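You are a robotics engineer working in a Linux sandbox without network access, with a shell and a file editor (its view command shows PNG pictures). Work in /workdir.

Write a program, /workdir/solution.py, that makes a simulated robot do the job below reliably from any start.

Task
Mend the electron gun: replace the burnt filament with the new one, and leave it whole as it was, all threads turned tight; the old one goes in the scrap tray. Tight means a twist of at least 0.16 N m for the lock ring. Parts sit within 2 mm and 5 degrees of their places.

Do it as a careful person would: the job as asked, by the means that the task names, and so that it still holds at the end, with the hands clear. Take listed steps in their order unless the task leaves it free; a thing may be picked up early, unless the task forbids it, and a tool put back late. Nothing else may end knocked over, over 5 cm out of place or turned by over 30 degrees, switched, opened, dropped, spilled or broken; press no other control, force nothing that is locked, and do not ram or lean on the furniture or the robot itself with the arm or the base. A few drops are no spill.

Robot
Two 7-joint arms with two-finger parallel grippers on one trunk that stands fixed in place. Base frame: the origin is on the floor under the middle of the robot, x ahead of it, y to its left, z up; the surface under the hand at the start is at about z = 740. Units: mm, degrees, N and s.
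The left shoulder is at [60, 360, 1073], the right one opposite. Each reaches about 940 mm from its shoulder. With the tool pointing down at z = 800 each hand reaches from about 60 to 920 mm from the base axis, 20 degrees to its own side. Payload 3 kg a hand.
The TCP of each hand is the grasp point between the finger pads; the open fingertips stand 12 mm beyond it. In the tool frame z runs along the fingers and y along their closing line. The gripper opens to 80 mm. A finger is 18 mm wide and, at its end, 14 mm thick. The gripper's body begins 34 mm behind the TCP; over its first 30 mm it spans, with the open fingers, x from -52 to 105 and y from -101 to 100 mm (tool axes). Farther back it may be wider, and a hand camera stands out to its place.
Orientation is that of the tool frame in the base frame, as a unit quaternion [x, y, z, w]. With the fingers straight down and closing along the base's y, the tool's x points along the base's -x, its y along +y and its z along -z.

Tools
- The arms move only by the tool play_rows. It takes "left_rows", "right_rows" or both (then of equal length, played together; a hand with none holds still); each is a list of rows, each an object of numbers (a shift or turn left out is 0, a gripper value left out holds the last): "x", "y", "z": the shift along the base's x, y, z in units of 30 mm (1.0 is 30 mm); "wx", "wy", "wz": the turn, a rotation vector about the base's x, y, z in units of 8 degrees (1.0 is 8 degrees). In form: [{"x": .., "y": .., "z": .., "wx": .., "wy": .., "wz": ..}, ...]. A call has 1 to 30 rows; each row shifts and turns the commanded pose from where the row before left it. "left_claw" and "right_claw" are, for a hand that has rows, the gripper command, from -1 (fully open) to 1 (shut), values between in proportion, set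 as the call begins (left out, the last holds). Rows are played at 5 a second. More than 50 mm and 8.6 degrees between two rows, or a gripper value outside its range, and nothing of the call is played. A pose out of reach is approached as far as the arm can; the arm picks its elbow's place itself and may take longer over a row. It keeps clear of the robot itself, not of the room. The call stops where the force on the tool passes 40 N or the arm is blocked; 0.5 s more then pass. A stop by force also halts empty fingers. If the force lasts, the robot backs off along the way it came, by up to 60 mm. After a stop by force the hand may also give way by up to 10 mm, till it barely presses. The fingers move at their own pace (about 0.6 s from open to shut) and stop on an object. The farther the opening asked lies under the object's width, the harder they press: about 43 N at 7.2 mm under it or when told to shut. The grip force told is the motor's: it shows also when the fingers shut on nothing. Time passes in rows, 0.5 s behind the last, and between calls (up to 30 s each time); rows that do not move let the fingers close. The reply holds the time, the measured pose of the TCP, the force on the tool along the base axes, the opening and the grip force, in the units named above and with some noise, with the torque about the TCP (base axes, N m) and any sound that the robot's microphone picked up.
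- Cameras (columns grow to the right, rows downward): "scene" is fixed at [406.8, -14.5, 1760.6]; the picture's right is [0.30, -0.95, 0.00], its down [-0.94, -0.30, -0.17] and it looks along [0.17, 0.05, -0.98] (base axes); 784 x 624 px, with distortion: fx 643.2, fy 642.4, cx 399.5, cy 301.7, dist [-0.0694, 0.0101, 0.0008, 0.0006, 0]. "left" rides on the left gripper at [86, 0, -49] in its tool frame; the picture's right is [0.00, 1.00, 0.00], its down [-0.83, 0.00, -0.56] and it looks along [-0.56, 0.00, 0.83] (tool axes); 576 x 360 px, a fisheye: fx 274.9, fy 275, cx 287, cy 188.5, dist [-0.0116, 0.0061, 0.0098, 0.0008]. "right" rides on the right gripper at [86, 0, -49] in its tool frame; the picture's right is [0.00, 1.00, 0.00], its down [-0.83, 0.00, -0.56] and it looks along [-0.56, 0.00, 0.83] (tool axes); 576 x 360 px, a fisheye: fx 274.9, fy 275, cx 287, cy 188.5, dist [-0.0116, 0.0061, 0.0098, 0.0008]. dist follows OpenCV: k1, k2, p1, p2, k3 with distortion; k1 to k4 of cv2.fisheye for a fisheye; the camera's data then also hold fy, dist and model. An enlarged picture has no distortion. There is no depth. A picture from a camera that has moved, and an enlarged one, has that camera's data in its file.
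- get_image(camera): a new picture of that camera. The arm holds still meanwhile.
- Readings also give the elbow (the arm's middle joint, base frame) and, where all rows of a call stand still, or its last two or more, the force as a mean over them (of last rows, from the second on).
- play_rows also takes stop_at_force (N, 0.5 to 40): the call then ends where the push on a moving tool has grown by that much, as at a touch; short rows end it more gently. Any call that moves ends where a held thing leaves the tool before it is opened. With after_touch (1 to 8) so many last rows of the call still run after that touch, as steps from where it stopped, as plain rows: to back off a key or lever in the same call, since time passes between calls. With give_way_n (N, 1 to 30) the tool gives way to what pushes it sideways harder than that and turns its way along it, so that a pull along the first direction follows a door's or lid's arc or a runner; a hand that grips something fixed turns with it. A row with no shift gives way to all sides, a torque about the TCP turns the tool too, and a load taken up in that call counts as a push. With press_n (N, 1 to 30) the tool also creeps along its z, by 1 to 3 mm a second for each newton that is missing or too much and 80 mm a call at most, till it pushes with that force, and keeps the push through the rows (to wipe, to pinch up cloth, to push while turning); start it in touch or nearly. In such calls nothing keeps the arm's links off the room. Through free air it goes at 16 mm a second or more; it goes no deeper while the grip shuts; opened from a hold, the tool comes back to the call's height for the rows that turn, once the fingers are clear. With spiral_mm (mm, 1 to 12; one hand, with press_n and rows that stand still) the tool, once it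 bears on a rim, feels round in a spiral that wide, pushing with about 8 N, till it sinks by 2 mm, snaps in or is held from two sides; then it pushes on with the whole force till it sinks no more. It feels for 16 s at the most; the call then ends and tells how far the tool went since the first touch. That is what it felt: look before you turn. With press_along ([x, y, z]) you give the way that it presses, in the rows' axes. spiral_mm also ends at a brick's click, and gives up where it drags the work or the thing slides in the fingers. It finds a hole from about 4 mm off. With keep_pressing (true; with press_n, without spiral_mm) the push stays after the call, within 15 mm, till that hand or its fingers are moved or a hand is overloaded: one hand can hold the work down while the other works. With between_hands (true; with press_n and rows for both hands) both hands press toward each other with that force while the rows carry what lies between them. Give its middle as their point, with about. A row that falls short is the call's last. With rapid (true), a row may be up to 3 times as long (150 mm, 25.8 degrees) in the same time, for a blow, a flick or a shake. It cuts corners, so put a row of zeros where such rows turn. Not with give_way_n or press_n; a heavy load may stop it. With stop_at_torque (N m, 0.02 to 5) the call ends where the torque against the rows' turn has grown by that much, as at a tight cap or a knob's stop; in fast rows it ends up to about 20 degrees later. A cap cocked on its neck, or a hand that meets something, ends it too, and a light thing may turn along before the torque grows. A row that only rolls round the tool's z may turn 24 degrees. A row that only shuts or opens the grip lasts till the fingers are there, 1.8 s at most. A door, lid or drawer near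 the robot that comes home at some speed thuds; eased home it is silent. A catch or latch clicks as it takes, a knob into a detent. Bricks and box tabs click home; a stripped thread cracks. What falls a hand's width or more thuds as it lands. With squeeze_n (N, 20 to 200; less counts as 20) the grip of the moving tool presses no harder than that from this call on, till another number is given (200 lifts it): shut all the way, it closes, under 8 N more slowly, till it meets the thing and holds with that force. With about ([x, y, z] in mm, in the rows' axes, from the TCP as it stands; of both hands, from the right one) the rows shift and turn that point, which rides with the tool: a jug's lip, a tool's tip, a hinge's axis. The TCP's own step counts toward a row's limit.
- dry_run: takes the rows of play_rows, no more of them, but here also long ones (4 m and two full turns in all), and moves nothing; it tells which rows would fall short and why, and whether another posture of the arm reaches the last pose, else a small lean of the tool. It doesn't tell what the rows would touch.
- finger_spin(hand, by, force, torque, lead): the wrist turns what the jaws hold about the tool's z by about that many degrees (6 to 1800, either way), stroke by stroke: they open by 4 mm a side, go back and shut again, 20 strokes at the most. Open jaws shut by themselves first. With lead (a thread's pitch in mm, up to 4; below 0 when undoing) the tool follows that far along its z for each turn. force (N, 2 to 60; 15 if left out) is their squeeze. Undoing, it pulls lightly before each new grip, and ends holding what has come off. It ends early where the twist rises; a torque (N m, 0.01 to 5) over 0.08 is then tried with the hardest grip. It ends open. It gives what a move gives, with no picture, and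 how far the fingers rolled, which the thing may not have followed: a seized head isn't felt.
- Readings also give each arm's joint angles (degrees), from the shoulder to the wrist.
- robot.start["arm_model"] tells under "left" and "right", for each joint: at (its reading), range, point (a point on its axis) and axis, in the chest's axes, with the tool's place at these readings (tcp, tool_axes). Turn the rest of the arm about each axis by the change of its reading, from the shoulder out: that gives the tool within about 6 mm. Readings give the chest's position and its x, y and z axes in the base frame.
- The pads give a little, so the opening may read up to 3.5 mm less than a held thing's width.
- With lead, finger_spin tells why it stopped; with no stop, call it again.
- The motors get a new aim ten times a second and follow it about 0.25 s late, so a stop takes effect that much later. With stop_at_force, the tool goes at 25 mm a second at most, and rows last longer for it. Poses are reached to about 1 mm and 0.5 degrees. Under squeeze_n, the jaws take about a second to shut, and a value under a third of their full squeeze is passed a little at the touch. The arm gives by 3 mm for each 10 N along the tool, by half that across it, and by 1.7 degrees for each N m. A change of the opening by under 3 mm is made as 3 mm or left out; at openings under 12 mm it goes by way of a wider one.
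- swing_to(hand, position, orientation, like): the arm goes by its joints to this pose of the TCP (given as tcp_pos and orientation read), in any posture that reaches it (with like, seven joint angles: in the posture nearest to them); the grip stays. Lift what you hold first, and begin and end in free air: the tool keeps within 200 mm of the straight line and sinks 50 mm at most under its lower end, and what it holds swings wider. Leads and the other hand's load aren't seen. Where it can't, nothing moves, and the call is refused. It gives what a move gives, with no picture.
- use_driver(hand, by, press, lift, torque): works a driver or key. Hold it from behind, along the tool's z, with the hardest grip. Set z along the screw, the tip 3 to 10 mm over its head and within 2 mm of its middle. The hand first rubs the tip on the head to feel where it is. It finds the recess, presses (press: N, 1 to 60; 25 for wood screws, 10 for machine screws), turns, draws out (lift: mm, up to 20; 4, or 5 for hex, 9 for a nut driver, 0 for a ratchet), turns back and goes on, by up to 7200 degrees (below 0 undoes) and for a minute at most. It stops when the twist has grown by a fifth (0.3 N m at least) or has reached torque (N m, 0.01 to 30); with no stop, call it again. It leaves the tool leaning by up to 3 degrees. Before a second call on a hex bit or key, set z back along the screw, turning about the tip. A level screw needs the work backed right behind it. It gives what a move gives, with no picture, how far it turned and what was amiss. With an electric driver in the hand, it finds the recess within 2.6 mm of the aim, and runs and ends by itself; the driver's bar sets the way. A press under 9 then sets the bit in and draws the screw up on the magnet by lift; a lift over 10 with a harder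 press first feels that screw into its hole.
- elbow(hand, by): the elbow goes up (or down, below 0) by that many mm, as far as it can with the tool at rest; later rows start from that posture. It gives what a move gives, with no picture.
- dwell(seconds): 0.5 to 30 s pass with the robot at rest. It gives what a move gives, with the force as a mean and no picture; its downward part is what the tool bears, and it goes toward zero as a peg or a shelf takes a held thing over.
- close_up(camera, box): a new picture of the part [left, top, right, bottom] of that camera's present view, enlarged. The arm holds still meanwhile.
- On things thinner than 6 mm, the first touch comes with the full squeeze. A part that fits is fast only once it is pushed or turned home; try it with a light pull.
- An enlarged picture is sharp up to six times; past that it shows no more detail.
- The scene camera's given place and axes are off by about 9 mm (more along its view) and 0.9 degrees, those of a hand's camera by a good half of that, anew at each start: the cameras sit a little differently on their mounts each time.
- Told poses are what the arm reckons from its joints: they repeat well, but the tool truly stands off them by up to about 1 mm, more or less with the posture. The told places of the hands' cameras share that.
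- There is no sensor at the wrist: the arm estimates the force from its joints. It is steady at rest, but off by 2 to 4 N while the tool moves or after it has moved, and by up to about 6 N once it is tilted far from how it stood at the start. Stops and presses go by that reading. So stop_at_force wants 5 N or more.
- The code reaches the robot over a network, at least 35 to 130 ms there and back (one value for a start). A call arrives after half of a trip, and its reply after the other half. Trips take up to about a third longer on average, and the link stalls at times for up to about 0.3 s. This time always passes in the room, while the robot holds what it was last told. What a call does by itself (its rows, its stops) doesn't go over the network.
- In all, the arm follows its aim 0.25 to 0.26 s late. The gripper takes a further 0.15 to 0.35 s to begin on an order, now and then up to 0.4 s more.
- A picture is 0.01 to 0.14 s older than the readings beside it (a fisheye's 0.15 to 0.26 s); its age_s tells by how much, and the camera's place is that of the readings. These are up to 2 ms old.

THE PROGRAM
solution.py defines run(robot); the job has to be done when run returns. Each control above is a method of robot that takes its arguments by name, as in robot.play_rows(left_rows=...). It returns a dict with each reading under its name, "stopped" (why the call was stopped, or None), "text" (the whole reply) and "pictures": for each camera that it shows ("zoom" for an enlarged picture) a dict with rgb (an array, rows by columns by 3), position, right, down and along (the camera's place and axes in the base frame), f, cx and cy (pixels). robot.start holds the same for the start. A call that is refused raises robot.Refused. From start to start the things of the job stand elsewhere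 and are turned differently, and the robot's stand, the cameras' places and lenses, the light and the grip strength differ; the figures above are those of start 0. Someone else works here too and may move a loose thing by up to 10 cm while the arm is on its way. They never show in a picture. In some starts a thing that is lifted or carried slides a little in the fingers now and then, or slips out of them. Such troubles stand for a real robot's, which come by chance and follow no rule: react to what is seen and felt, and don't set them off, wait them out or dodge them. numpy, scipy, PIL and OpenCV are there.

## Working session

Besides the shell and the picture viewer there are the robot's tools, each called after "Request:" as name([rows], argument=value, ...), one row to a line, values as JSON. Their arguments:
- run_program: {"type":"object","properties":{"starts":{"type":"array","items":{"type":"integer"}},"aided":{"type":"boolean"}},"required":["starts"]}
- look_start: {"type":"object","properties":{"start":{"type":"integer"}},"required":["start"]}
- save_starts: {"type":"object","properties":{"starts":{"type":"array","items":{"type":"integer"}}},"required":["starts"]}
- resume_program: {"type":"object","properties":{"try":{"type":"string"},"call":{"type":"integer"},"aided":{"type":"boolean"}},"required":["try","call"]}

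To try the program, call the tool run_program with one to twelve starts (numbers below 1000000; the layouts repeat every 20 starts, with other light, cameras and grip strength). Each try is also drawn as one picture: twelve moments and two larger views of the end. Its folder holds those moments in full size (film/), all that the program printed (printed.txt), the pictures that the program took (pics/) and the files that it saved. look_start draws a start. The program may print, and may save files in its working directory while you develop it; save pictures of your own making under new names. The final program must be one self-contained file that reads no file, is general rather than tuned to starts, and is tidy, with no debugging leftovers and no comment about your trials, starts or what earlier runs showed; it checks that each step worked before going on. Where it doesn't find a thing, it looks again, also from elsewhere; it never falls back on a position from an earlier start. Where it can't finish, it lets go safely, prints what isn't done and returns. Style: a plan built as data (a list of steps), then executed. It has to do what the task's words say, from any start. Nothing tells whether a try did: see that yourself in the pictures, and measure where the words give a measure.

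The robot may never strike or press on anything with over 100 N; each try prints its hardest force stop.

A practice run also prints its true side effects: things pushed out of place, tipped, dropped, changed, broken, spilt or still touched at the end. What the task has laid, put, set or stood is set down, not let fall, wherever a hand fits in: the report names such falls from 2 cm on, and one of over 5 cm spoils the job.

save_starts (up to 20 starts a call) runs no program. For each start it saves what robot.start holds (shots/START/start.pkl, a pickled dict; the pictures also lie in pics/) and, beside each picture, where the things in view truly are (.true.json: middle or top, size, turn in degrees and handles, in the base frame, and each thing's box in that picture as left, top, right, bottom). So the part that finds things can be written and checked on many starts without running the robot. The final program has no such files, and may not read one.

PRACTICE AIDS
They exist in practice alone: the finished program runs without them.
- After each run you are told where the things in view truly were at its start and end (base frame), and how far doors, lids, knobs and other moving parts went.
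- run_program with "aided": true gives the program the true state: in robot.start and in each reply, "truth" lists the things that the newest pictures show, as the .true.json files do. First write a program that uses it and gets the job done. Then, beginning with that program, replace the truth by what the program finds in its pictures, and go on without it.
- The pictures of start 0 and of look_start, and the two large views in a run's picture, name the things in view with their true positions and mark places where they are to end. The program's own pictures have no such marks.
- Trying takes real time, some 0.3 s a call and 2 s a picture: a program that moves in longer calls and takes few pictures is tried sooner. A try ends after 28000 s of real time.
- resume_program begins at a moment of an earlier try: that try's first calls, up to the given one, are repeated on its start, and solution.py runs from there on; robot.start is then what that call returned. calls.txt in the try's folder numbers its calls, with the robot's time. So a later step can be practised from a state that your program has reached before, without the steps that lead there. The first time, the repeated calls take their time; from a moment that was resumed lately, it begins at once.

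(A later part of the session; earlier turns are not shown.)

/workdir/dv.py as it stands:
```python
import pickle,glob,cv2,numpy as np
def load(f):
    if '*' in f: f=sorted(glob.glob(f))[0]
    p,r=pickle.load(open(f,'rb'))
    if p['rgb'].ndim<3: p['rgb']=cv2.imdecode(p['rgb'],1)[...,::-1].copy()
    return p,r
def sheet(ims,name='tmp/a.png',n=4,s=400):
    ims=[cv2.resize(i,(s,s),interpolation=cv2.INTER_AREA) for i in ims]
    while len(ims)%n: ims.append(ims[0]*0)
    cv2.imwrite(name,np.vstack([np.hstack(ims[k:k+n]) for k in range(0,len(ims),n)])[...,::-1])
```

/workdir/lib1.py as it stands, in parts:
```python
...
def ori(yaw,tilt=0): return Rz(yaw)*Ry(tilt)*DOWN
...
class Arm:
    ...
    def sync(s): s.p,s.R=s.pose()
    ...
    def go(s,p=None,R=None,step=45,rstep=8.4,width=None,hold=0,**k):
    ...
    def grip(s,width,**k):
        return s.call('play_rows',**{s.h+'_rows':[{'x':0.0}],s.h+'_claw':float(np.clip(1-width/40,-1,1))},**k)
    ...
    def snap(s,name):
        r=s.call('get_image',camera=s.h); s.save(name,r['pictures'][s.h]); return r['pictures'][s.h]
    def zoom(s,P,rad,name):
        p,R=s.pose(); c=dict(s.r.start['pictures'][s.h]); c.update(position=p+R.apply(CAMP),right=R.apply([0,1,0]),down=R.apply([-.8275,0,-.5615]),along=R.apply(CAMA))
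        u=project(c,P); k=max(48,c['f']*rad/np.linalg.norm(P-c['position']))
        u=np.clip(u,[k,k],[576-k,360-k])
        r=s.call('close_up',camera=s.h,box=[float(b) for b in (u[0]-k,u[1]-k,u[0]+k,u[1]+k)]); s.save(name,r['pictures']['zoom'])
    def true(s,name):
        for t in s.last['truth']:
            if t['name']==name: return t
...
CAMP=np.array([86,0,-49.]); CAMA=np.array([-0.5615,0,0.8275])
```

View /workdir/tmp/a.png

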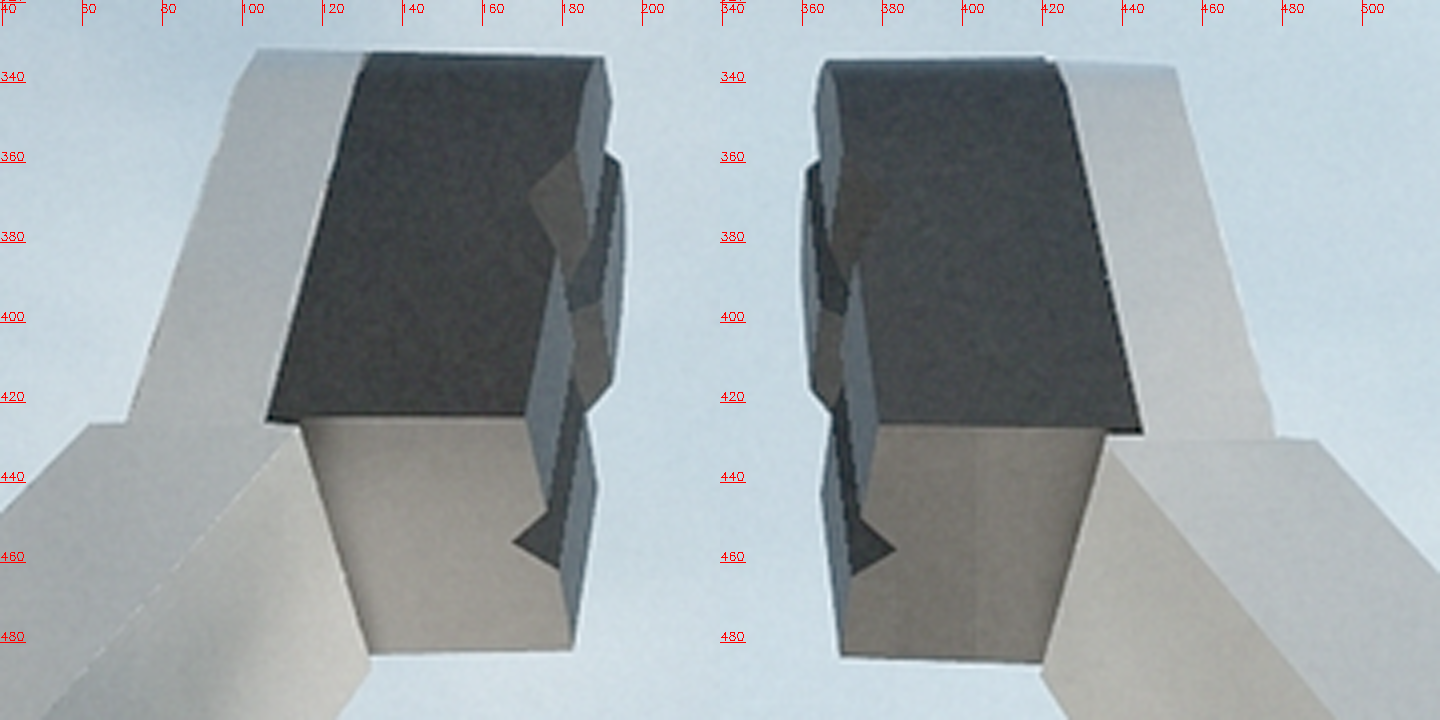

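```bash
cd /workdir; mkdir -p src; cat > src/a_geom.py <<'EOF'
"""Mends the electron gun: strips it, exchanges the filament and builds it up again.

Units are mm, degrees, N and s. Whatever is gripped is first found in pictures of the hand cameras,
by laying its drawing over the edges seen; the cameras are calibrated on their own finger pads.
"""
from dataclasses import dataclass, field

import cv2
import numpy as np
from scipy import ndimage
from scipy.spatial.transform import Rotation

X, Y, Z = np.eye(3)
HANDS = ("right", "left")


class Trouble(Exception):
    """An attempt went wrong, and another one may do better."""


class GiveUp(Exception):
    """The job cannot be finished."""


# ---------------------------------------------------------------- geometry

def unit(v):
    return v / (np.linalg.norm(v, axis=-1, keepdims=True) + 1e-12)


def turn(axis, degrees):
    return Rotation.from_rotvec(np.radians(degrees) * np.asarray(axis, float)).as_matrix()


def rotvec(R):
    return Rotation.from_matrix(R).as_rotvec(degrees=True)


def angle(a, b):
    return np.degrees(np.arctan2(np.linalg.norm(np.cross(a, b)), np.dot(a, b)))


def swing(a, b):
    """The least rotation that takes direction a to direction b."""
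    axis = np.cross(a, b)
    if np.linalg.norm(axis) < 1e-9:
        axis = np.cross(a, X if abs(a[0]) < 0.9 else Y)
    return turn(unit(axis), angle(a, b))


def heading(v):
    return np.degrees(np.arctan2(v[1], v[0]))


def wrap(degrees, period=360.0):
    return (degrees + period / 2) % period - period / 2


def downward(yaw, lean=0.0):
    """Tool axes with the fingers down; a lean above 0 lowers the camera's side."""
    return turn(Z, yaw) @ turn(Y, 180 - lean)


def level(p, z):
    return np.array([p[0], p[1], z], float)


@dataclass
class Pose:
    p: np.ndarray
    R: np.ndarray = field(default_factory=lambda: np.eye(3))

    def __matmul__(self, other):
        return Pose(self.p + self.R @ other.p, self.R @ other.R)

    def __call__(self, points):
        return np.asarray(points) @ self.R.T + self.p

    def inverse(self):
        return Pose(-self.R.T @ self.p, self.R.T)

    def shifted(self, by):
        return Pose(self.p + by, self.R)

    @property
    def axis(self):
        return self.R[:, 2]

    @property
    def tilt(self):
        return angle(self.axis, Z)


EOF
cat > src/b_shape.py <<'EOF'
# ---------------------------------------------------------------- drawings

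class Turned:
    """A turned part. Its outline is a counterclockwise list of (radius, height) corners; rods are
    (x, radius, from height, to height) and bores (x, radius, height), both along its axis."""

    CELL = 0.1

    def __init__(self, outline, rods=(), bores=()):
        self.outline = np.array(outline, float)
        self.rods, self.bores = rods, bores
        self.radius, self.top = self.outline.max(0)
        self.bottom = self.outline[:, 1].min()
        self.middle = np.array([0, 0, (self.top + self.bottom) / 2])
        self.size = np.hypot(self.radius, (self.top - self.bottom) / 2)
        corners = np.round((self.outline - [0, self.bottom]) / self.CELL).astype(np.int32) + 5
        solid = cv2.fillPoly(np.zeros(corners.max(0)[::-1] + 6, np.uint8), [corners], 1)
        solid[:, :5] = solid[:, 5:6]
        self.solid = cv2.erode(solid, np.ones((3, 3), np.uint8)) > 0

    def inside(self, points):
        r = np.hypot(points[..., 0], points[..., 1]) / self.CELL + 5.5
        z = (points[..., 2] - self.bottom) / self.CELL + 5.5
        rows, columns = self.solid.shape
        return self.solid[np.clip(z, 0, rows - 1).astype(int), np.minimum(r, columns - 1).astype(int)]

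    def hides(self, points, eye):
        steps = np.r_[0.3:2:0.3, 2:2 * self.size:1.0]
        return self.inside(points[:, None] + unit(eye - points)[:, None] * steps[:, None]).any(1)

    def hull(self):
        """Points on the outside of the part."""
        rim = ring_points(24)
        points = [rim * r + Z * z for r, z in self.outline]
        points += [rim[::6] * r + [x, 0, z] for x, r, *ends in self.rods for z in ends]
        return np.concatenate(points)

    def body_edges(self, eye, pitch):
        """Points, tangents and weights of the corners and limbs that face an eye."""
        found = []
        sides = unit(np.roll(self.outline, -1, 0) - self.outline)
        normals = np.c_[sides[:, 1], -sides[:, 0]]
        for i, (r, z) in enumerate(self.outline):
            if r > 0:
                out = ring_points(max(8, int(2 * np.pi * r / pitch)))
                points = out * r + Z * z
                sight = unit(eye - points)
                flat = np.c_[(sight * out).sum(1), sight[:, 2]]
                before, after = flat @ normals[i - 1], flat @ normals[i]
                outline = before * after < 0
                weight = np.where(outline, 1.0, 0.5)
                seen = np.maximum(before, after) > 0
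                found.append((points[seen], np.cross(Z, out)[seen], weight[seen]))
            r2, z2 = self.outline[(i + 1) % len(self.outline)]
            if z2 - z > 2 and r > 0 and r2 == r:
                found += limbs(0, r, z, z2, eye, pitch)
        return found

    def detail_edges(self, eye, pitch):
        """The same for the rods and bores, which show how the part is turned."""
        found = []
        for x, r, low, high in self.rods:
            found += limbs(x, r, low, high, eye, pitch / 2)
        for x, r, z in self.bores:
            out = ring_points(max(8, int(4 * np.pi * r / pitch)))
            found.append((out * r + [x, 0, z], np.cross(Z, out), np.ones(len(out))))
        return found

    def edges(self, eye, pitch, body=True, details=False):
        found = (self.body_edges(eye, pitch) if body else []) + (self.detail_edges(eye, pitch) if details else [])
        if not found:
            return np.zeros((0, 3)), np.zeros((0, 3)), np.zeros(0)
        points, tangents, weights = map(np.concatenate, zip(*found))
        seen = ~self.hides(points, eye)
        return points[seen], tangents[seen], weights[seen]


def ring_points(count):
    a = (np.arange(count) + 0.5) * 2 * np.pi / count
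    return np.c_[np.cos(a), np.sin(a), 0 * a]


def line_points(a, b, pitch):
    a, b = np.array(a, float), np.array(b, float)
    count = max(2, int(np.linalg.norm(b - a) / pitch))
    points = a + np.outer((np.arange(count) + 0.5) / count, b - a)
    return points, np.tile(unit(b - a), (count, 1)), np.ones(count)


def limbs(x, radius, low, high, eye, pitch):
    """The two lines along which an upright cylinder ends, as an eye sees it."""
    toward = level(eye - X * x, 0)
    distance = np.linalg.norm(toward)
    if distance < 1.5 * radius:
        return []
    spread = np.degrees(np.arccos(radius / distance))
    feet = [X * x + turn(Z, side * spread) @ toward * radius / distance for side in (-1, 1)]
    return [line_points(foot + Z * low, foot + Z * high, pitch) for foot in feet]


class Pads:
    """The finger pads at some opening, in the tool's frame."""

    FRONT, BACK, TOP, THICK = 8.4, -8.4, -8.5, 9.4
    TIP = (6.0, 8.5)
    middle = np.zeros(3)

    def __init__(self, opening):
        self.half = opening / 2

    def edges(self, eye, pitch, **_):
        lines = []
        for side in (-1, 1):
            inner, outer = side * self.half, side * (self.half + self.THICK)
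            for x, z in (self.TIP, (self.FRONT, self.TOP), (self.BACK, self.TOP)):
                lines.append(line_points([x, inner + side, z], [x, inner + 7 * side, z], pitch))
            lines.append(line_points([self.FRONT, outer, self.TOP + 1], [self.FRONT, outer, self.TOP + 13], pitch))
        return tuple(map(np.concatenate, zip(*lines)))

    def hides(self, points, eye):
        trace = points[:, None] + unit(eye - points)[:, None] * np.arange(0, 40, 0.8)[:, None]
        x, y, z = np.abs(trace[..., 0]), np.abs(trace[..., 1]) - self.half, trace[..., 2]
        pad = (y > -0.4) & (y < 15) & (z < self.TIP[1] + 0.5) & (z > self.TOP - 0.5)
        shank = (y > 7) & (y < 35) & (z < self.TOP)
        return ((x < self.FRONT + 0.6) & (pad | shank)).any(1)


EOF
cat > src/c_fit.py <<'EOF'
# ---------------------------------------------------------------- pictures

class View:
    """A picture with the pose of its camera; screens are (shape, pose) pairs that may hide things."""

    def __init__(self, picture, camera, screens=()):
        self.picture, self.camera, self.screens = picture, camera, list(screens)
        self.rgb = np.ascontiguousarray(picture["rgb"])
        self.focal = np.array([picture["f"], picture.get("fy", picture["f"])])
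        self.centre = np.array([picture["cx"], picture["cy"]]) + PIXEL_SHIFT
        self.fisheye = picture.get("model") == "fisheye"
        self.cache = {}

    def within(self, frame):
        """The same picture with everything given in another frame."""
        into = frame.inverse()
        view = View(self.picture, into @ self.camera, [(shape, into @ pose) for shape, pose in self.screens])
        view.cache = self.cache
        return view

    def bend(self, a):
        k = self.picture["dist"]
        return a * (1 + a**2 * (k[0] + a**2 * (k[1] + a**2 * (k[2] + a**2 * k[3]))))

    def pixels(self, points):
        local = (points - self.camera.p) @ self.camera.R
        flat, depth = local[..., :2], local[..., 2:]
        if self.fisheye:
            r = np.linalg.norm(flat, axis=-1, keepdims=True) + 1e-9
            return flat / r * self.bend(np.arctan2(r, depth)) * self.focal + self.centre
        return flat / np.maximum(depth, 1.0) * self.focal + self.centre

    def rays(self, pixels):
        flat = (np.asarray(pixels, float) - self.centre) / self.focal
        r = np.linalg.norm(flat, axis=-1, keepdims=True) + 1e-9
        if self.fisheye:
            table = np.linspace(0, 1.5, 600)
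            a = np.interp(r, self.bend(table), table)
        else:
            a = np.arctan(r)
        return np.concatenate([flat / r * np.sin(a), np.cos(a)], -1) @ self.camera.R.T

    def on_level(self, pixels, z):
        """Where the rays of some pixels meet a level plane."""
        rays = self.rays(pixels)
        return self.camera.p + rays * (z - self.camera.p[2]) / np.minimum(rays[..., 2:], -1e-3)

    def framed(self, pixels, margin=3):
        return ((pixels >= margin) & (pixels < np.array(self.rgb.shape[1::-1]) - 1 - margin)).all(-1)

    def scale(self, point):
        """Pixels per mm at a point."""
        side = unit(np.cross(point - self.camera.p, self.camera.R[:, 1]))
        return np.linalg.norm(self.pixels(point + side) - self.pixels(point))

    def screened(self, points):
        hidden = np.zeros(len(points), bool)
        for shape, pose in self.screens:
            into = pose.inverse()
            hidden |= shape.hides(into(points), into(self.camera.p))
        return hidden

    def slopes(self):
        """The colour's slopes along columns and rows, in units of the picture's grain."""
        if "slopes" not in self.cache:
            smooth = cv2.GaussianBlur(np.sqrt(self.rgb.astype(np.float32) + 10), (0, 0), 1.2)
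            dx, dy = cv2.Sobel(smooth, -1, 1, 0), cv2.Sobel(smooth, -1, 0, 1)
            grain = max(np.percentile(np.sqrt((dx**2 + dy**2).sum(2)), 30), 0.05)
            self.cache["slopes"] = dx / grain, dy / grain
        return self.cache["slopes"]

    def across(self, pixels, normals, reach):
        """Offsets along the normals, and how clearly an edge runs across each normal there (0 to 1)."""
        offsets = np.arange(-reach - 1, reach + 2)
        grid = (pixels[:, None] + normals[:, None] * offsets[:, None]).astype(np.float32)
        dx, dy = (cv2.remap(slope, grid, None, cv2.INTER_LINEAR) for slope in self.slopes())
        nx, ny = normals[:, 0, None, None], normals[:, 1, None, None]
        slope = np.linalg.norm(dx * nx + dy * ny, axis=2)
        skew = np.linalg.norm(dx * ny - dy * nx, axis=2)
        left, here, right = slope[:, :-2], slope[:, 1:-1], slope[:, 2:]
        peak = (here >= left) & (here > right)
        finer = np.where(peak, 0.5 * (right - left) / np.maximum(2 * here - left - right, 1e-6), 0)
        return offsets[1:-1] + finer, peak * clarity(here - 2 * skew[:, 1:-1])


PIXEL_SHIFT = 0.0


def clarity(slope):
    slope = np.maximum(slope - 1.5, 0)
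    return slope / (slope + 4)


@dataclass
class Trace:
    """The visible edge points of a shape in one view."""
    points: np.ndarray
    pixels: np.ndarray
    normals: np.ndarray
    weights: np.ndarray


def trace(shape, pose, view, pitch=0.7, **which):
    points, tangents, weights = shape.edges(pose.inverse()(view.camera.p), pitch, **which)
    points, tangents = pose(points), tangents @ pose.R.T
    pixels = view.pixels(points)
    along = view.pixels(points + 0.01 * tangents) - pixels
    length = np.linalg.norm(along, axis=1) / (0.01 * view.scale(pose(shape.middle)))
    seen = view.framed(pixels) & ~view.screened(points)
    normals = unit(along)[:, ::-1] * [1, -1]
    return Trace(points[seen], pixels[seen], normals[seen], (weights * pitch * np.minimum(length, 1))[seen])


def motion_rates(view, edge, pivot):
    """Pixels along each normal per mm of shift and per degree of turn about a pivot."""
    by_shift = np.stack([((view.pixels(edge.points + 0.01 * e) - edge.pixels) * edge.normals).sum(1)
                         for e in (X, Y, Z)], 1) / 0.01
    return np.c_[by_shift, np.radians(np.cross(edge.points - pivot, by_shift))]


def nudged(pose, step, pivot):
    R = turn(step[3:], 1)
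    return Pose(pivot + step[:3] + R @ (pose.p - pivot), R @ pose.R)


def refine(shape, pose, views, doubt, widths=(0.6, 0.4, 0.25, 0.15, 0.12), **which):
    """Pulls a shape onto the edges near it. doubt is how far it may be off (3 mm, 3 degrees)."""
    total, stiffness = np.zeros(6), np.diag(1 / np.square(doubt))
    for width in widths:
        pivot = pose(shape.middle)
        terms = []
        for view in views:
            edge = trace(shape, pose, view, **which)
            if len(edge.points):
                scale = view.scale(pivot)
                sigma = max(width, 0.7 / scale)
                offsets, clear = view.across(edge.pixels, edge.normals, int(4 * sigma * scale) + 1)
                terms.append((motion_rates(view, edge, pivot) / scale, offsets / scale, clear, edge.weights, sigma))
        step = np.zeros(6)
        for _ in range(6):
            normal, right = stiffness.copy(), -stiffness @ total
            for rates, offsets, clear, weights, sigma in terms:
                near = clear**2 * np.exp(-0.5 * ((offsets - (rates @ step)[:, None]) / sigma) ** 2)
                share = near / (near.sum(1, keepdims=True) + 0.05) * (weights / 0.3**2)[:, None]
                normal += rates.T @ (rates * share.sum(1)[:, None])
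                right += rates.T @ (share * offsets).sum(1)
            step = np.linalg.solve(normal, right)
        pose, total = nudged(pose, step, pivot), total + step
    return pose


def support(shape, pose, views, width=0.15, **which):
    """The length of a shape's edges that the pictures show, and the length that they should."""
    shown = due = 0.0
    for view in views:
        edge = trace(shape, pose, view, **which)
        if len(edge.points):
            sigma = max(width * view.scale(pose(shape.middle)), 0.8)
            offsets, clear = view.across(edge.pixels, edge.normals, int(3 * sigma) + 1)
            shown += edge.weights @ (clear * np.exp(-0.5 * (offsets / sigma) ** 2)).max(1)
            due += edge.weights.sum()
    return shown, due


EOF
cat > build.sh <<'EOF'
#!/bin/bash
cd /workdir; cat src/[a-z]_*.py > ${1:-core.py}
EOF
chmod +x build.sh; ./build.sh
cat >> dv.py <<'EOF'
from core import *
MOUNT=Pose(np.array([86,0,-49.]),np.array([[0,1,0],[-.8275,0,-.5615],[-.5615,0,.8275]]).T)
def told(p): return Pose(np.array(p['position'],float),Rotation.from_matrix(np.array([p['right'],p['down'],p['along']]).T).as_matrix())
def draw(view,items,gamma=0.7,k=1,**which):
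    im=(255*(view.rgb/255.)**gamma).astype('uint8'); im=cv2.resize(im,None,fx=k,fy=k,interpolation=cv2.INTER_CUBIC)
    for shape,pose in items:
        e=trace(shape,pose,view,**which)
        for u in e.pixels: cv2.circle(im,tuple(np.round(((u+.5)*k-.5)*16).astype(int)),12,(255,0,255),-1,cv2.LINE_AA,4)
    return im
np.set_printoptions(precision=2,suppress=True,linewidth=160)
EOF
cat > t1.py <<'EOF'
from dv import *
# coarse: multi-start refine of pads
for st in (21,22,27,30):
    for nm in ('fing30','fing70'):
        p,r=load(f'runs/010_start{st}/*{nm}.pkl'); v=View(p,MOUNT); sh=Pads(r['right_gripper_width'])
        best=None
        for dx in range(-9,10,3):
          for dz in range(-9,10,3):
            for dy in range(-9,10,3):
                q=Pose(np.array([dx,dy,dz],float)); s=support(sh,q,[v],1.2)[0]
                best=(best or [])+[(s,q)]
        best.sort(key=lambda t:-t[0]); out=[]
        for s,q in best[:25]:
            q=refine(sh,q,[v],[5,5,5,.5,.5,.5],(1.5,1,.6,.4,.25,.15,.12)); out.append((support(sh,q,[v]),q))
        out.sort(key=lambda t:-t[0][0]); s,q=out[0]
        print(st,nm,r['right_gripper_width'],np.array(s),q.p,rotvec(q.R))
        if st==22 and nm=='fing30': im=draw(v,[(sh,q)],k=3)[900:1600,200:1500]; cv2.imwrite('tmp/a.png',im[...,::-1])
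EOF
time python3 t1.py
```

```text
21 fing30 30.0 [42.47 55.58] [ 1.71 -2.28  6.93] [-0.22 -0.65  0.1 ]
21 fing70 70.0 [48.93 56.5 ] [ 1.56 -2.38  7.05] [-0.27 -0.72  0.09]
22 fing30 29.9 [47.76 56.49] [-4.71 -1.75  3.05] [-0.35 -0.83  0.14]
22 fing70 69.9 [50.89 56.91] [-4.89 -1.79  3.18] [-0.41 -0.87  0.13]
27 fing30 30.0 [45.27 56.06] [10.24 -0.15 -1.43] [ 0.33 -0.62 -0.2 ]
27 fing70 70.0 [49.11 56.8 ] [10.13 -0.27 -1.35] [ 0.34 -0.58 -0.18]
30 fing30 30.1 [30.8  54.91] [ 4.97  6.49 11.19] [ 0.14  0.84 -0.13]
30 fing70 70.0 [34.16 55.96] [ 2.19  2.15 12.79] [ 0.32 -0.07 -0.22]
real	0m5.976s
user	0m5.846s
sys	0m0.164s
```

```bash
cd /workdir; cat >> src/c_fit.py <<'EOF'
def edge_maps(view, cell):
    """For eight directions, how clearly an edge runs across it, in cells of so many pixels."""
    if cell not in view.cache:
        dx, dy = view.slopes()
        xx, xy, yy = (dx * dx).sum(2), (dx * dy).sum(2), (dy * dy).sum(2)
        maps = []
        for a in np.arange(8) * np.pi / 8:
            c, s = float(np.cos(a)), float(np.sin(a))
            along = np.maximum(xx * c * c + 2 * xy * c * s + yy * s * s, 0)
            clear = clarity(np.sqrt(along) - 2 * np.sqrt(np.maximum(xx + yy - along, 0)))
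            clear = cv2.dilate(clear, np.ones((2 * cell + 1,) * 2, np.uint8))[::cell, ::cell]
            maps.append(cv2.GaussianBlur(clear, (0, 0), 0.8))
        view.cache[cell] = np.array(maps)
    return view.cache[cell]


def grid(x, y, z, step):
    """Shifts up to x, y and z either way."""
    ticks = [np.arange(-int(r / step), int(r / step) + 1) * step for r in (x, y, z)]
    return np.stack(np.meshgrid(*ticks), -1).reshape(-1, 3)


def sweep(shape, poses, views, shifts, cell_mm=0.45):
    """Each pose at its best shift, the best pose first."""
    centre = np.mean([pose(shape.middle) for pose in poses], 0)
    tables = []
    for view in views:
        cell = max(1, round(cell_mm * view.scale(centre)))
        moves = np.round((view.pixels(centre + shifts) - view.pixels(centre)) / cell).astype(int)
        reach = np.abs(moves).max()
        maps = np.pad(edge_maps(view, cell), ((0, 0), (reach, reach + 1), (reach, reach + 1)))
        windows = np.lib.stride_tricks.sliding_window_view(maps, (2 * reach + 1,) * 2, axis=(1, 2))
        tables.append((view, cell, moves + reach, windows))
    found = []
    for pose in poses:
        score = np.zeros(len(shifts))
        for view, cell, moves, windows in tables:
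            edge = trace(shape, pose, view, pitch=1.5)
            u, v = np.round(edge.pixels / cell).astype(int).T
            direction = np.round(np.arctan2(edge.normals[:, 1], edge.normals[:, 0]) * 8 / np.pi).astype(int) % 8
            sums = np.tensordot(edge.weights.astype(np.float32), windows[direction, v, u], 1)
            score += sums[moves[:, 1], moves[:, 0]] - 0.35 * edge.weights.sum()
        found.append((score.max(), pose.shifted(shifts[score.argmax()])))
    return [pose for _, pose in sorted(found, key=lambda item: -item[0])]


@dataclass
class Fit:
    pose: Pose
    shown: float
    due: float

    @property
    def share(self):
        return self.shown / (self.due + 5)

    @property
    def merit(self):
        return self.shown - 0.25 * self.due


def best_fit(shape, poses, views, doubt, **which):
    """The best of some rough poses, after each was refined."""
    refined = [refine(shape, pose, views, doubt, **which) for pose in poses]
    return max((Fit(pose, *support(shape, pose, views, **which)) for pose in refined), key=lambda fit: fit.merit)


def fit_spin(shape, pose, views):
    """Turns a pose about its own axis until its rods or bores lie on the pictures' edges."""
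    def score(spin, width):
        shown, due = support(shape, pose @ Pose(np.zeros(3), turn(Z, spin)), views, width, body=False, details=True)
        return shown - 0.15 * due

    spin = max(np.arange(0, 180, 4.0), key=lambda a: score(a, 0.25))
    spin = max(spin + np.arange(-4, 4.1, 1.0), key=lambda a: score(a, 0.15))
    pose = pose @ Pose(np.zeros(3), turn(Z, spin))
    return Fit(pose, *support(shape, pose, views, body=False, details=True))


def fit_mount(view, opening):
    """The camera's true pose on the tool, from a view of the pads that is given in the tool's frame."""
    pads = Pads(opening)
    sight = unit(-view.camera.p)
    plane = grid(20, 20, 0, 0.6) @ swing(Z, sight).T
    rough = sweep(pads, [Pose(sight * depth) for depth in np.arange(-20, 20.1, 1.5)], [view], plane)
    fit = best_fit(pads, rough[:5], [view], [3, 3, 3, 0.5, 0.5, 0.5])
    return Fit(fit.pose.inverse() @ view.camera, fit.shown, fit.due)


EOF
sed -i 's/FRONT, BACK, TOP, THICK = 8.4, -8.4, -8.5, 9.4/FRONT, BACK, TOP, THICK = 8.4, -8.4, -5.0, 9.4/; s/TIP = (6.0, 8.5)/TIP = (6.0, 12.0)/' src/b_shape.py
cat > src/d_parts.py <<'EOF'
# ---------------------------------------------------------------- the parts

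COVER = Turned([(20, 0), (22.5, 0), (22.5, 27.5), (21, 29), (0, 29), (0, 26.5), (20, 26.5)])
RING = Turned([(22.5, 0), (26, 0), (27, 1), (27, 15), (26, 16), (19.75, 16), (19.75, 12), (22.5, 12)])
CUP = Turned([(17, 0), (22, 0), (22, 3), (19, 3), (19, 26.2), (18.2, 27), (1, 31), (1, 29), (17, 25)])
SPACER = Turned([(11.3, 0), (15.2, 0), (16, .8), (16, 8.2), (15.2, 9), (11.3, 9), (10.5, 8.2), (10.5, .8)])
FILAMENT = Turned([(0, 0), (13.5, 0), (14, .5), (14, 8.2), (13.2, 9), (10, 9), (10, 12), (9, 13), (0, 13)],
                  rods=[(-5.5, 1.2, -7, 0), (5.5, 1.2, -7, 0), (-3.5, .9, 13, 19), (3.5, .9, 13, 19)])
HEAD = Turned([(0, -10), (22, -10), (22, -.6), (21.4, 0), (0, 0)], bores=[(-5.5, 2.6, 0), (5.5, 2.6, 0)])

EOF
./build.sh
cat > t2.py <<'EOF'
from dv import *
import time
ims=[]
for st in (21,22,27,30):
    M=[]
    for nm in ('fing30','fing70'):
        p,r=load(f'runs/010_start{st}/*{nm}.pkl'); t=time.time(); f=fit_mount(View(p,MOUNT),r['right_gripper_width']); M.append(f.pose)
        print(st,nm,round(f.share,2),f.pose.p-MOUNT.p,rotvec(f.pose.R@MOUNT.R.T),round(time.time()-t,1))
    def V(nm):
        p,r=load(f'runs/010_start{st}/*{nm}.pkl'); return View(p,told(p)@MOUNT.inverse()@M[0]),r
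    v0,r=V('gun0'); v1,_=V('gun90'); G=level([t for t in r['truth'] if t['name']=='dust cover'][0]['centre'],0)
    for vs in ([v0],[v1],[v0,v1]):
        f=best_fit(COVER,sweep(COVER,[Pose(level(G,831+z)) for z in (-6,-3,0,3,6)],vs,grid(6,6,1.5,.5))[:2],vs,[3,3,3,.01,.01,.01]); print('   cover',round(f.share,2),f.pose.p-level(G,831))
    if st==22: ims.append(draw(v0,[(COVER,f.pose),(RING,f.pose.shifted(-16*Z))],k=2))
    if st!=27:
        v0,r=V('sock0'); v1,_=V('sock90')
        for vs in ([v0],[v1],[v0,v1]):
            f=best_fit(HEAD,sweep(HEAD,[Pose(level(G,824+z),turn(Z,90)) for z in (-6,-3,0,3,6)],vs,grid(6,6,1.5,.5))[:2],vs,[3,3,3,.01,.01,.01],details=True); print('   head',round(f.share,2),f.pose.p-level(G,824))
        if st==22: ims.append(draw(v0,[(HEAD,f.pose)],k=2,details=True))
sheet(ims,n=2,s=900)
EOF
time python3 t2.py
```

```text
21 fing30 0.71 [-2.32  2.35 -4.37] [ 0.22  0.64 -0.1 ] 0.2
21 fing70 0.79 [-2.25  2.49 -4.58] [ 0.26  0.71 -0.1 ] 0.2
   cover 0.75 [ 0.76  0.77 -0.03]
   cover 0.62 [-0.35  1.04 -1.49]
   cover 0.43 [ 0.83  0.77 -0.13]
   head 0.53 [ 1.17 -1.15 -0.32]
   head 0.55 [-0.55 -0.49 -0.68]
   head 0.33 [-0.4  -1.06  0.15]
22 fing30 0.78 [ 3.97  1.84 -0.81] [ 0.34  0.81 -0.14] 0.1
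22 fing70 0.82 [ 4.1   1.96 -1.01] [ 0.41  0.85 -0.13] 0.1
   cover 0.71 [ 0.52  0.94 -0.86]
   cover 0.71 [ 0.1   1.61 -1.16]
   cover 0.56 [ 0.15  1.01 -0.49]
   head 0.48 [ 1.05 -0.18  0.03]
   head 0.54 [ 0.76  1.26 -2.12]
   head 0.37 [ 1.25 -0.23 -0.35]
27 fing30 0.75 [-10.74   0.13   4.13] [-0.33  0.6   0.2 ] 0.1
27 fing70 0.79 [-10.61   0.22   4.11] [-0.34  0.56  0.18] 0.1
   cover 0.67 [-1.01  0.88 -0.97]
   cover 0.68 [ 0.05 -0.1  -0.61]
   cover 0.43 [-0.34  0.83 -1.7 ]
30 fing30 0.66 [  1.42  -4.84 -12.66] [-0.26  0.4   0.14] 0.1
30 fing70 0.77 [  1.42  -4.58 -12.74] [-0.19  0.4   0.25] 0.1
   cover 0.6 [-0.19  0.15  0.18]
   cover 0.62 [ 0.56 -0.24 -1.22]
   cover 0.44 [ 0.62 -0.18 -1.16]
   head 0.49 [-0.43  0.8  -0.46]
   head 0.54 [ 0.22 -0.14  0.09]
   head 0.45 [ 0.1   0.96 -0.93]
real	0m5.453s
user	0m5.306s
sys	0m0.173s
```

View /workdir/tmp/a.png

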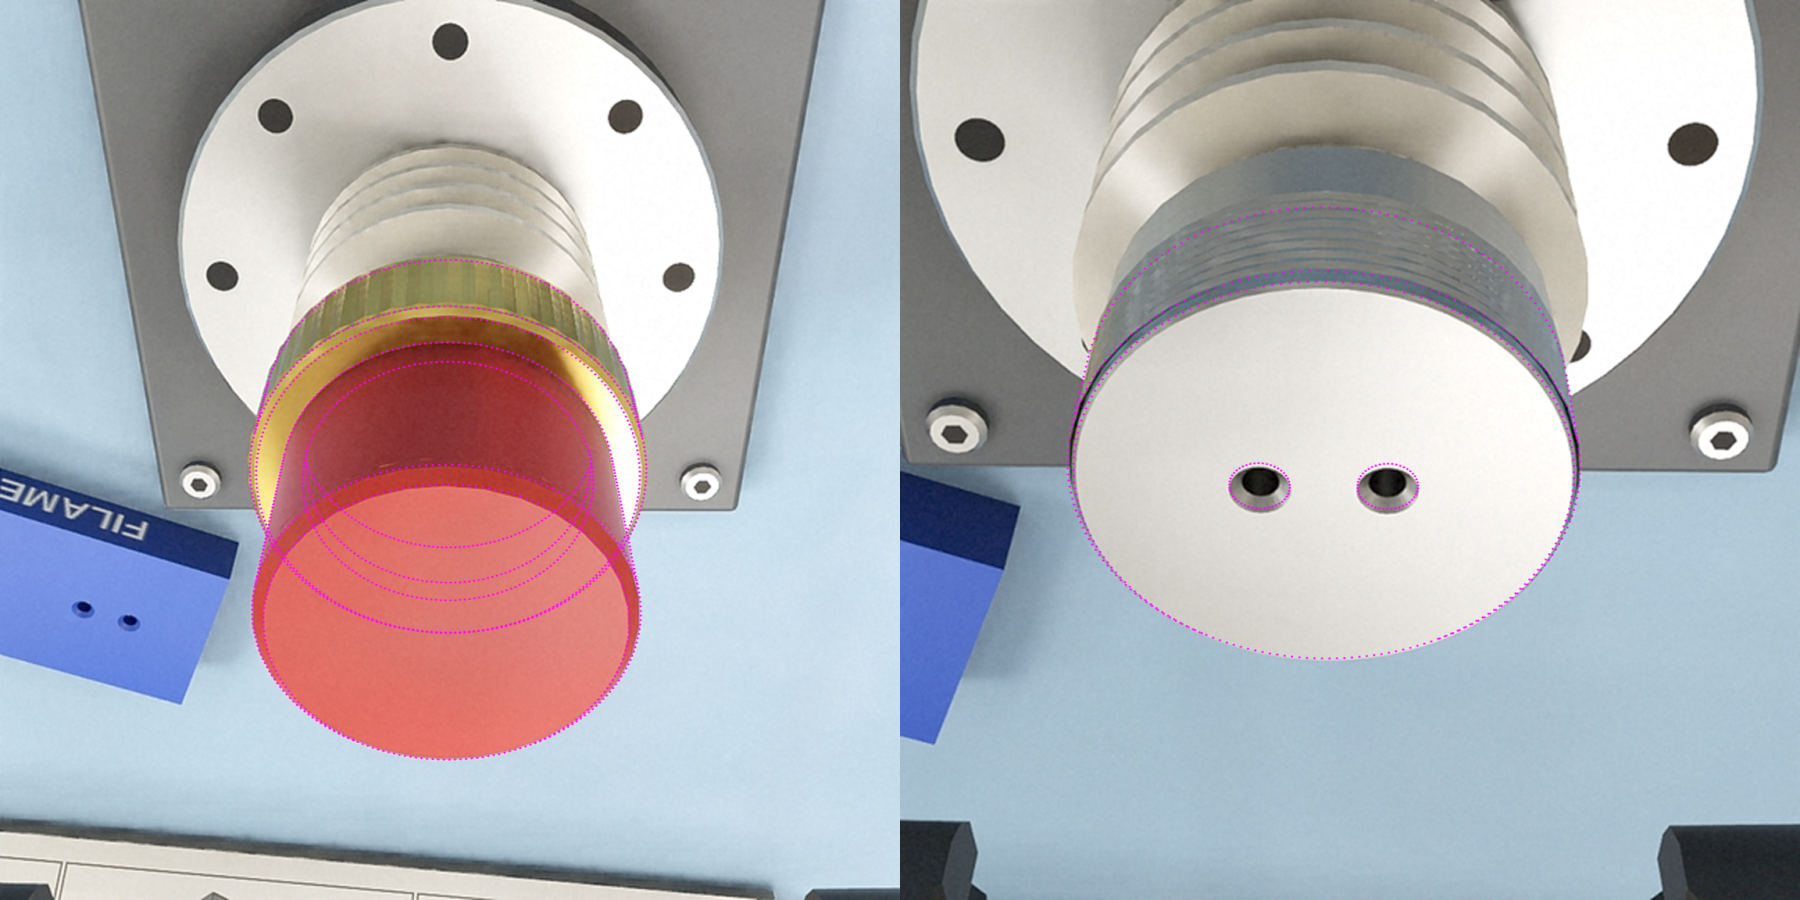

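```bash
cd /workdir; cat > ex8.py <<'EOF'
def run(robot):
    a=Arm(robot,'right'); l=Arm(robot,'left')
    G=np.array(a.true('dust cover')['centre'])*[1,1,0]; F=np.array(a.true('new filament')['centre'])
    at=lambda p,z:np.array([p[0],p[1],z],float)
    a.go([400,-450,1100])
    for m,home in ((l,[400,520,1100]),(a,None)):
        m.last.update(robot.dwell(seconds=0.5)); m.sync()
        m.go([450,G[1]+(100 if m is l else -150),1080],ori(0),hold=2); m.snap(m.h+'survey')
        m.go(at(G+[-40,0,0],950),ori(90),width=60); m.zoom(m.p,55,m.h+'fing60'); m.grip(24); m.zoom(m.p,36,m.h+'fing24')
        for i,(y,t,d,off) in enumerate([(90,0,230,[0,0]),(90,0,150,[30,10]),(45,-20,180,[-20,-30]),(0,-25,170,[0,0]),(0,0,160,[0,30]),(0,0,260,[0,-50]),(-45,10,170,[0,0]),(-90,0,160,[0,0]),(-90,-20,200,[20,20])]):
            R=ori(y,t); p=at(G,830)+[*off,0]-R.apply(CAMA)*d-R.apply(CAMP); p[2]=max(p[2],890)
            try: m.go(p,R,hold=3)
            except RuntimeError: m.sync(); continue
            m.zoom(at(G,790),70,m.h+'gun%d'%i)
        m.go(at(G,950),ori(0))
        if home: m.go(home)
    for y in (-45,45,135):
        a.go(at(F,900),ori(y)); a.go(at(F,835),hold=3); a.zoom(at(F,752),34,'fil%d'%y); a.go(at(F,900))
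    a.go(hold=2); a.snap('filraw')
EOF
cat lib1.py ex8.py > solution.py
```

```text
(no output)
```

Request:
run_program(starts=[40,47,55,48,46], aided=true)

```text
start 40: the program ran to its end; ended at 85 s after 67 calls; force stops 0; side effects: none; picture: runs/011_start40/film.png
truly, at the start (base frame, mm): new filament middle [495.0, -60.0, 751.0], turned 58.0 degrees; dust cover middle [620.0, 100.0, 846.0], turned -90.0 degrees; lock ring middle [620.0, 100.0, 823.0], turned -90.0 degrees; gun scrap top [654.0, -195.0, 744.0], turned -81.0 degrees; scrap tray middle [654.0, -195.0, 753.0], turned -81.0 degrees; filament holder middle [567.0, -46.0, 747.0], turned -97.0 degrees
truly, at the end (base frame, mm): new filament middle [495.0, -60.0, 751.0], turned 58.0 degrees; dust cover middle [620.0, 100.0, 846.0], turned -90.0 degrees; lock ring middle [620.0, 100.0, 823.0], turned -90.0 degrees; gun scrap top [654.0, -195.0, 744.0], turned -81.0 degrees; filament holder middle [567.0, -46.0, 747.0], turned -97.0 degrees; scrap tray middle [654.0, -195.0, 753.0], turned -81.0 degrees
    ! 64.7 ['right hand out of reach, approached as far as the arm can: row 2 (row 2: joint 7 at its end (1 is at the shoulder); short by 6.0 mm and 1.0 degrees)']

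start 47: the program ran to its end; ended at 87 s after 67 calls; force stops 0; side effects: none; picture: runs/011_start47/film.png
truly, at the start (base frame, mm): new filament middle [517.0, -134.0, 753.0], turned 5.0 degrees; dust cover middle [570.0, 100.0, 846.0], turned -90.0 degrees; lock ring middle [570.0, 100.0, 823.0], turned -90.0 degrees; gun scrap top [617.0, -191.0, 744.0], turned -83.0 degrees; scrap tray middle [617.0, -191.0, 753.0], turned -83.0 degrees; filament holder middle [522.0, -76.0, 747.0], turned -90.0 degrees
truly, at the end (base frame, mm): new filament middle [517.0, -134.0, 753.0], turned 5.0 degrees; dust cover middle [570.0, 100.0, 846.0], turned -90.0 degrees; lock ring middle [570.0, 100.0, 823.0], turned -90.0 degrees; gun scrap top [617.0, -191.0, 744.0], turned -83.0 degrees; filament holder middle [522.0, -76.0, 747.0], turned -90.0 degrees; scrap tray middle [617.0, -191.0, 753.0], turned -83.0 degrees; leaflet middle [824.0, 171.0, 873.0], turned -101.0 degrees
    ! 66.0 ['right hand out of reach, approached as far as the arm can: row 3 (row 3: joint 7 at its end (1 is at the shoulder); short by 15.0 mm and 4.0 degrees)']

start 55: the program ran to its end; ended at 83 s after 67 calls; force stops 0; side effects: none; picture: runs/011_start55/film.png
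truly, at the start (base frame, mm): new filament middle [484.0, 60.0, 753.0], turned 11.0 degrees; dust cover middle [570.0, 200.0, 846.0], turned -90.0 degrees; lock ring middle [570.0, 200.0, 823.0], turned -90.0 degrees; gun scrap top [721.0, -42.0, 744.0], turned -90.0 degrees; filament holder middle [477.0, -1.0, 747.0], turned -118.0 degrees
truly, at the end (base frame, mm): new filament middle [484.0, 60.0, 753.0], turned 11.0 degrees; dust cover middle [570.0, 200.0, 846.0], turned -90.0 degrees; lock ring middle [570.0, 200.0, 823.0], turned -90.0 degrees; gun scrap top [721.0, -42.0, 744.0], turned -90.0 degrees; filament holder middle [477.0, -1.0, 747.0], turned -118.0 degrees; scrap tray middle [721.0, -42.0, 753.0], turned -90.0 degrees; leaflet middle [840.0, 257.0, 873.0], turned -81.0 degrees
    ! 62.9 ['right hand out of reach, approached as far as the arm can: row 1 (row 1: joint 7 at its end (1 is at the shoulder); short by 14.0 mm and 3.0 degrees)']

start 48: the program ran to its end; ended at 84 s after 67 calls; force stops 0; side effects: none; picture: runs/011_start48/film.png
truly, at the start (base frame, mm): new filament middle [535.0, 49.0, 753.0], turned -13.0 degrees; dust cover middle [570.0, 150.0, 846.0], turned -90.0 degrees; lock ring middle [570.0, 150.0, 823.0], turned -90.0 degrees; gun scrap top [633.0, -42.0, 744.0], turned 114.0 degrees; scrap tray middle [633.0, -42.0, 753.0], turned 114.0 degrees; filament holder middle [485.0, -73.0, 747.0], turned -69.0 degrees; leaflet middle [826.0, 65.0, 873.0], turned -88.0 degrees
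truly, at the end (base frame, mm): new filament middle [473.0, 14.0, 752.0], turned -9.0 degrees; dust cover middle [570.0, 150.0, 846.0], turned -90.0 degrees; lock ring middle [570.0, 150.0, 823.0], turned -90.0 degrees; gun scrap top [633.0, -42.0, 744.0], turned 114.0 degrees; filament holder middle [485.0, -73.0, 747.0], turned -69.0 degrees; scrap tray middle [633.0, -42.0, 753.0], turned 114.0 degrees; leaflet middle [826.0, 65.0, 873.0], turned -88.0 degrees
    ! 64.2 ['right hand out of reach, approached as far as the arm can: row 2 (row 2: joint 7 at its end (1 is at the shoulder); short by 14.0 mm and 3.0 degrees)']

start 46: the program ran to its end; ended at 84 s after 68 calls; force stops 0; side effects: none; picture: runs/011_start46/film.png
truly, at the start (base frame, mm): new filament middle [427.0, -126.0, 753.0], turned -91.0 degrees; dust cover middle [570.0, 0.0, 846.0], turned -90.0 degrees; lock ring middle [570.0, 0.0, 823.0], turned -90.0 degrees; gun scrap top [695.0, -143.0, 744.0], turned 0.0 degrees; filament holder middle [535.0, -205.0, 747.0], turned -90.0 degrees; scrap tray middle [695.0, -143.0, 753.0], turned 0.0 degrees
truly, at the end (base frame, mm): new filament middle [427.0, -126.0, 753.0], turned -91.0 degrees; dust cover middle [570.0, 0.0, 846.0], turned -90.0 degrees; lock ring middle [570.0, 0.0, 823.0], turned -90.0 degrees; gun scrap top [695.0, -143.0, 744.0], turned 0.0 degrees; filament holder middle [535.0, -205.0, 747.0], turned -90.0 degrees; scrap tray middle [695.0, -143.0, 753.0], turned 0.0 degrees
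```

```bash
cd /workdir; python3 -c "
from dv import *
sheet([load(f'runs/011_start{s}/*fil{y}.pkl')[0]['rgb'] for s in (47,55,40) for y in (-45,45,135)]+[load(f'runs/011_start47/*rightgun{y}.pkl')[0]['rgb'] for y in (0,3,8)],n=4,s=380)
"
```

```text
Traceback (most recent call last):
  File "<string>", line 3, in <module>
    sheet([load(f'runs/011_start{s}/*fil{y}.pkl')[0]['rgb'] for s in (47,55,40) for y in (-45,45,135)]+[load(f'runs/011_start47/*rightgun{y}.pkl')[0]['rgb'] for y in (0,3,8)],n=4,s=380)
                                                                                                        ~~~~^^^^^^^^^^^^^^^^^^^^^^^^^^^^^^^^^^^^^^
  File "/workdir/dv.py", line 3, in load
    if '*' in f: f=sorted(glob.glob(f))[0]
                   ~~~~~~~~~~~~~~~~~~~~^^^
IndexError: list index out of range
```

View /workdir/tmp/a.png

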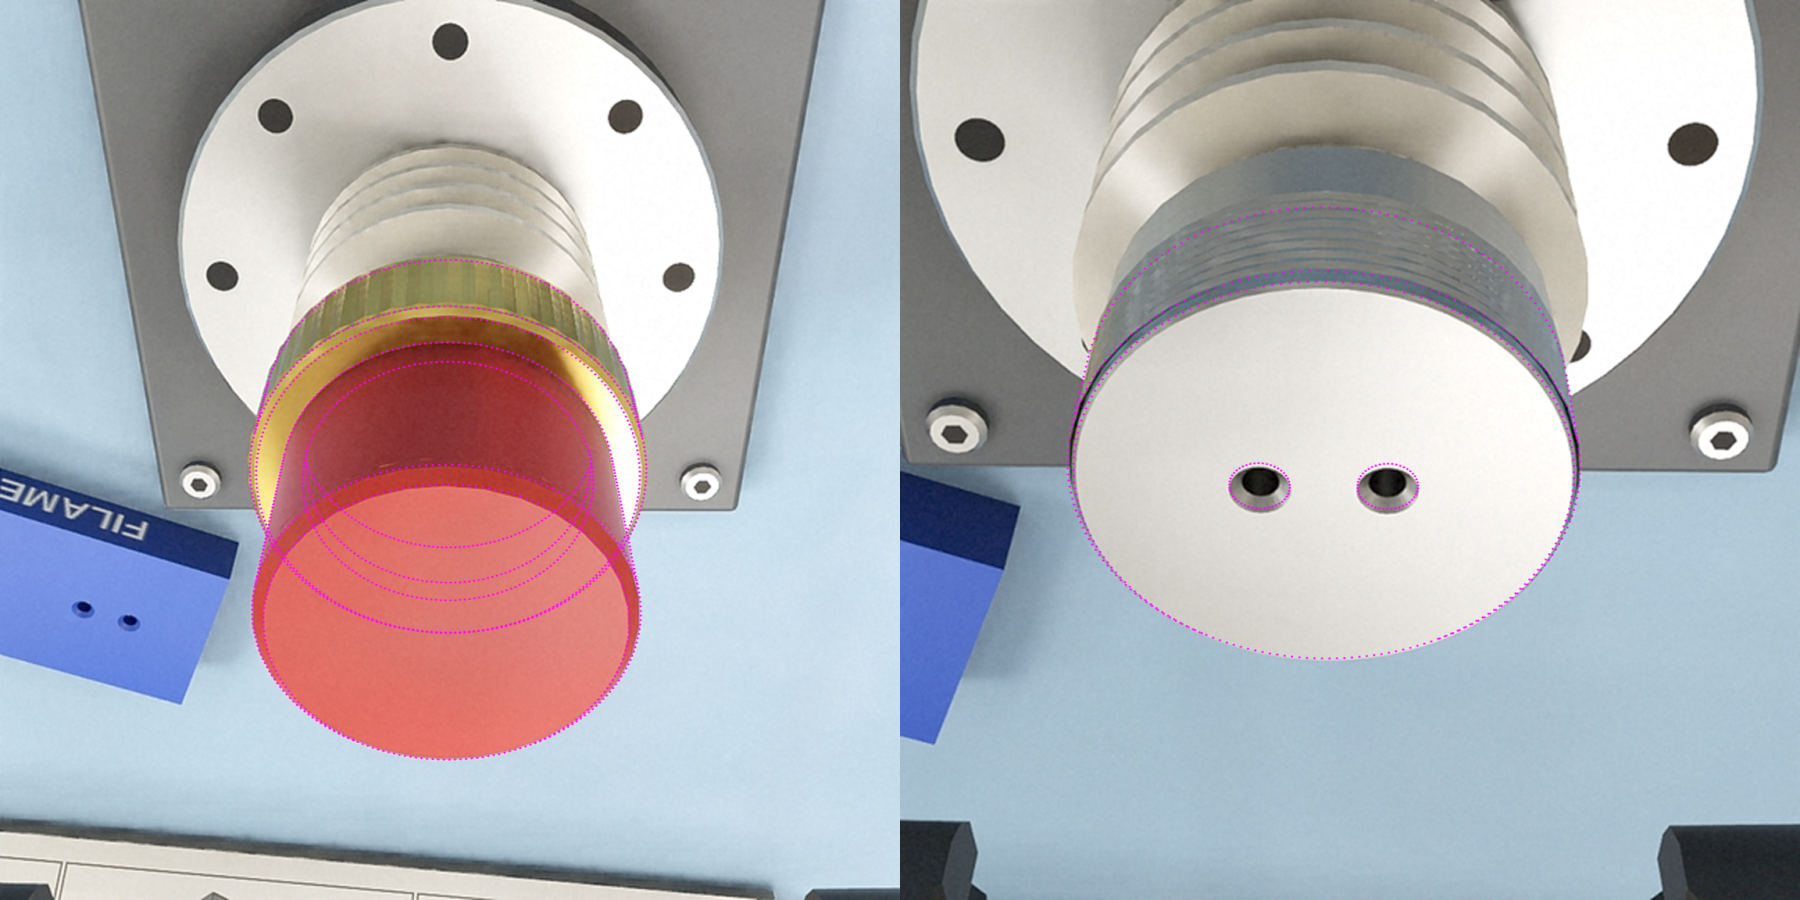

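```bash
cd /workdir; python3 -c "
from dv import *
sheet([load(f'runs/011_start{s}/*fil{y}.pkl')[0]['rgb'] for s in (47,55) for y in (-45,45,135)]+[load(f'runs/011_start47/*rightgun0.pkl')[0]['rgb'],load(f'runs/011_start48/*filraw.pkl')[0]['rgb']],n=4,s=380)
for f in sorted(glob.glob('runs/011_start48/v*.pkl'),key=lambda f:load(f)[1]['clock']):
    r=load(f)[1]; print(r['clock'],[(t['centre'],t['tilt']) for t in r['truth'] if t['name']=='new filament'],end='; ')
"
```

```text
5.0 [([535.0, 49.0, 753.0], 0)]; 8.0 [([535.0, 49.0, 753.0], 0)]; 9.4 [([535.0, 49.0, 753.0], 0)]; 11.2 [([535.0, 49.0, 753.0], 0)]; 13.2 [([535.0, 49.0, 753.0], 0)]; 15.8 [([535.0, 49.0, 753.0], 0)]; 18.4 [([535.0, 49.0, 753.0], 0)]; 20.5 [([535.0, 49.0, 753.0], 0)]; 22.5 [([535.0, 49.0, 753.0], 0)]; 25.1 [([535.0, 49.0, 753.0], 0)]; 27.7 [([535.0, 49.0, 753.0], 0)]; 29.7 [([535.0, 49.0, 753.0], 0)]; 39.9 [([535.0, 49.0, 753.0], 0)]; 42.9 [([535.0, 49.0, 753.0], 0)]; 44.3 [([535.0, 49.0, 753.0], 0)]; 46.1 [([535.0, 49.0, 753.0], 0)]; 48.1 [([535.0, 49.0, 753.0], 0)]; 50.7 [([535.0, 49.0, 753.0], 0)]; 53.3 [([535.0, 49.0, 753.0], 0)]; 55.4 [([535.0, 49.0, 753.0], 0)]; 57.4 [([535.0, 49.0, 753.0], 0)]; 60.0 [([535.0, 49.0, 753.0], 0)]; 62.6 [([535.0, 49.0, 753.0], 0)]; 70.5 [([535.0, 49.0, 753.0], 0)]; 76.1 [([473.0, 14.0, 752.0], 30)]; 81.8 [([473.0, 14.0, 752.0], 30)]; 84.2 [([473.0, 14.0, 752.0], 30)]; 
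```

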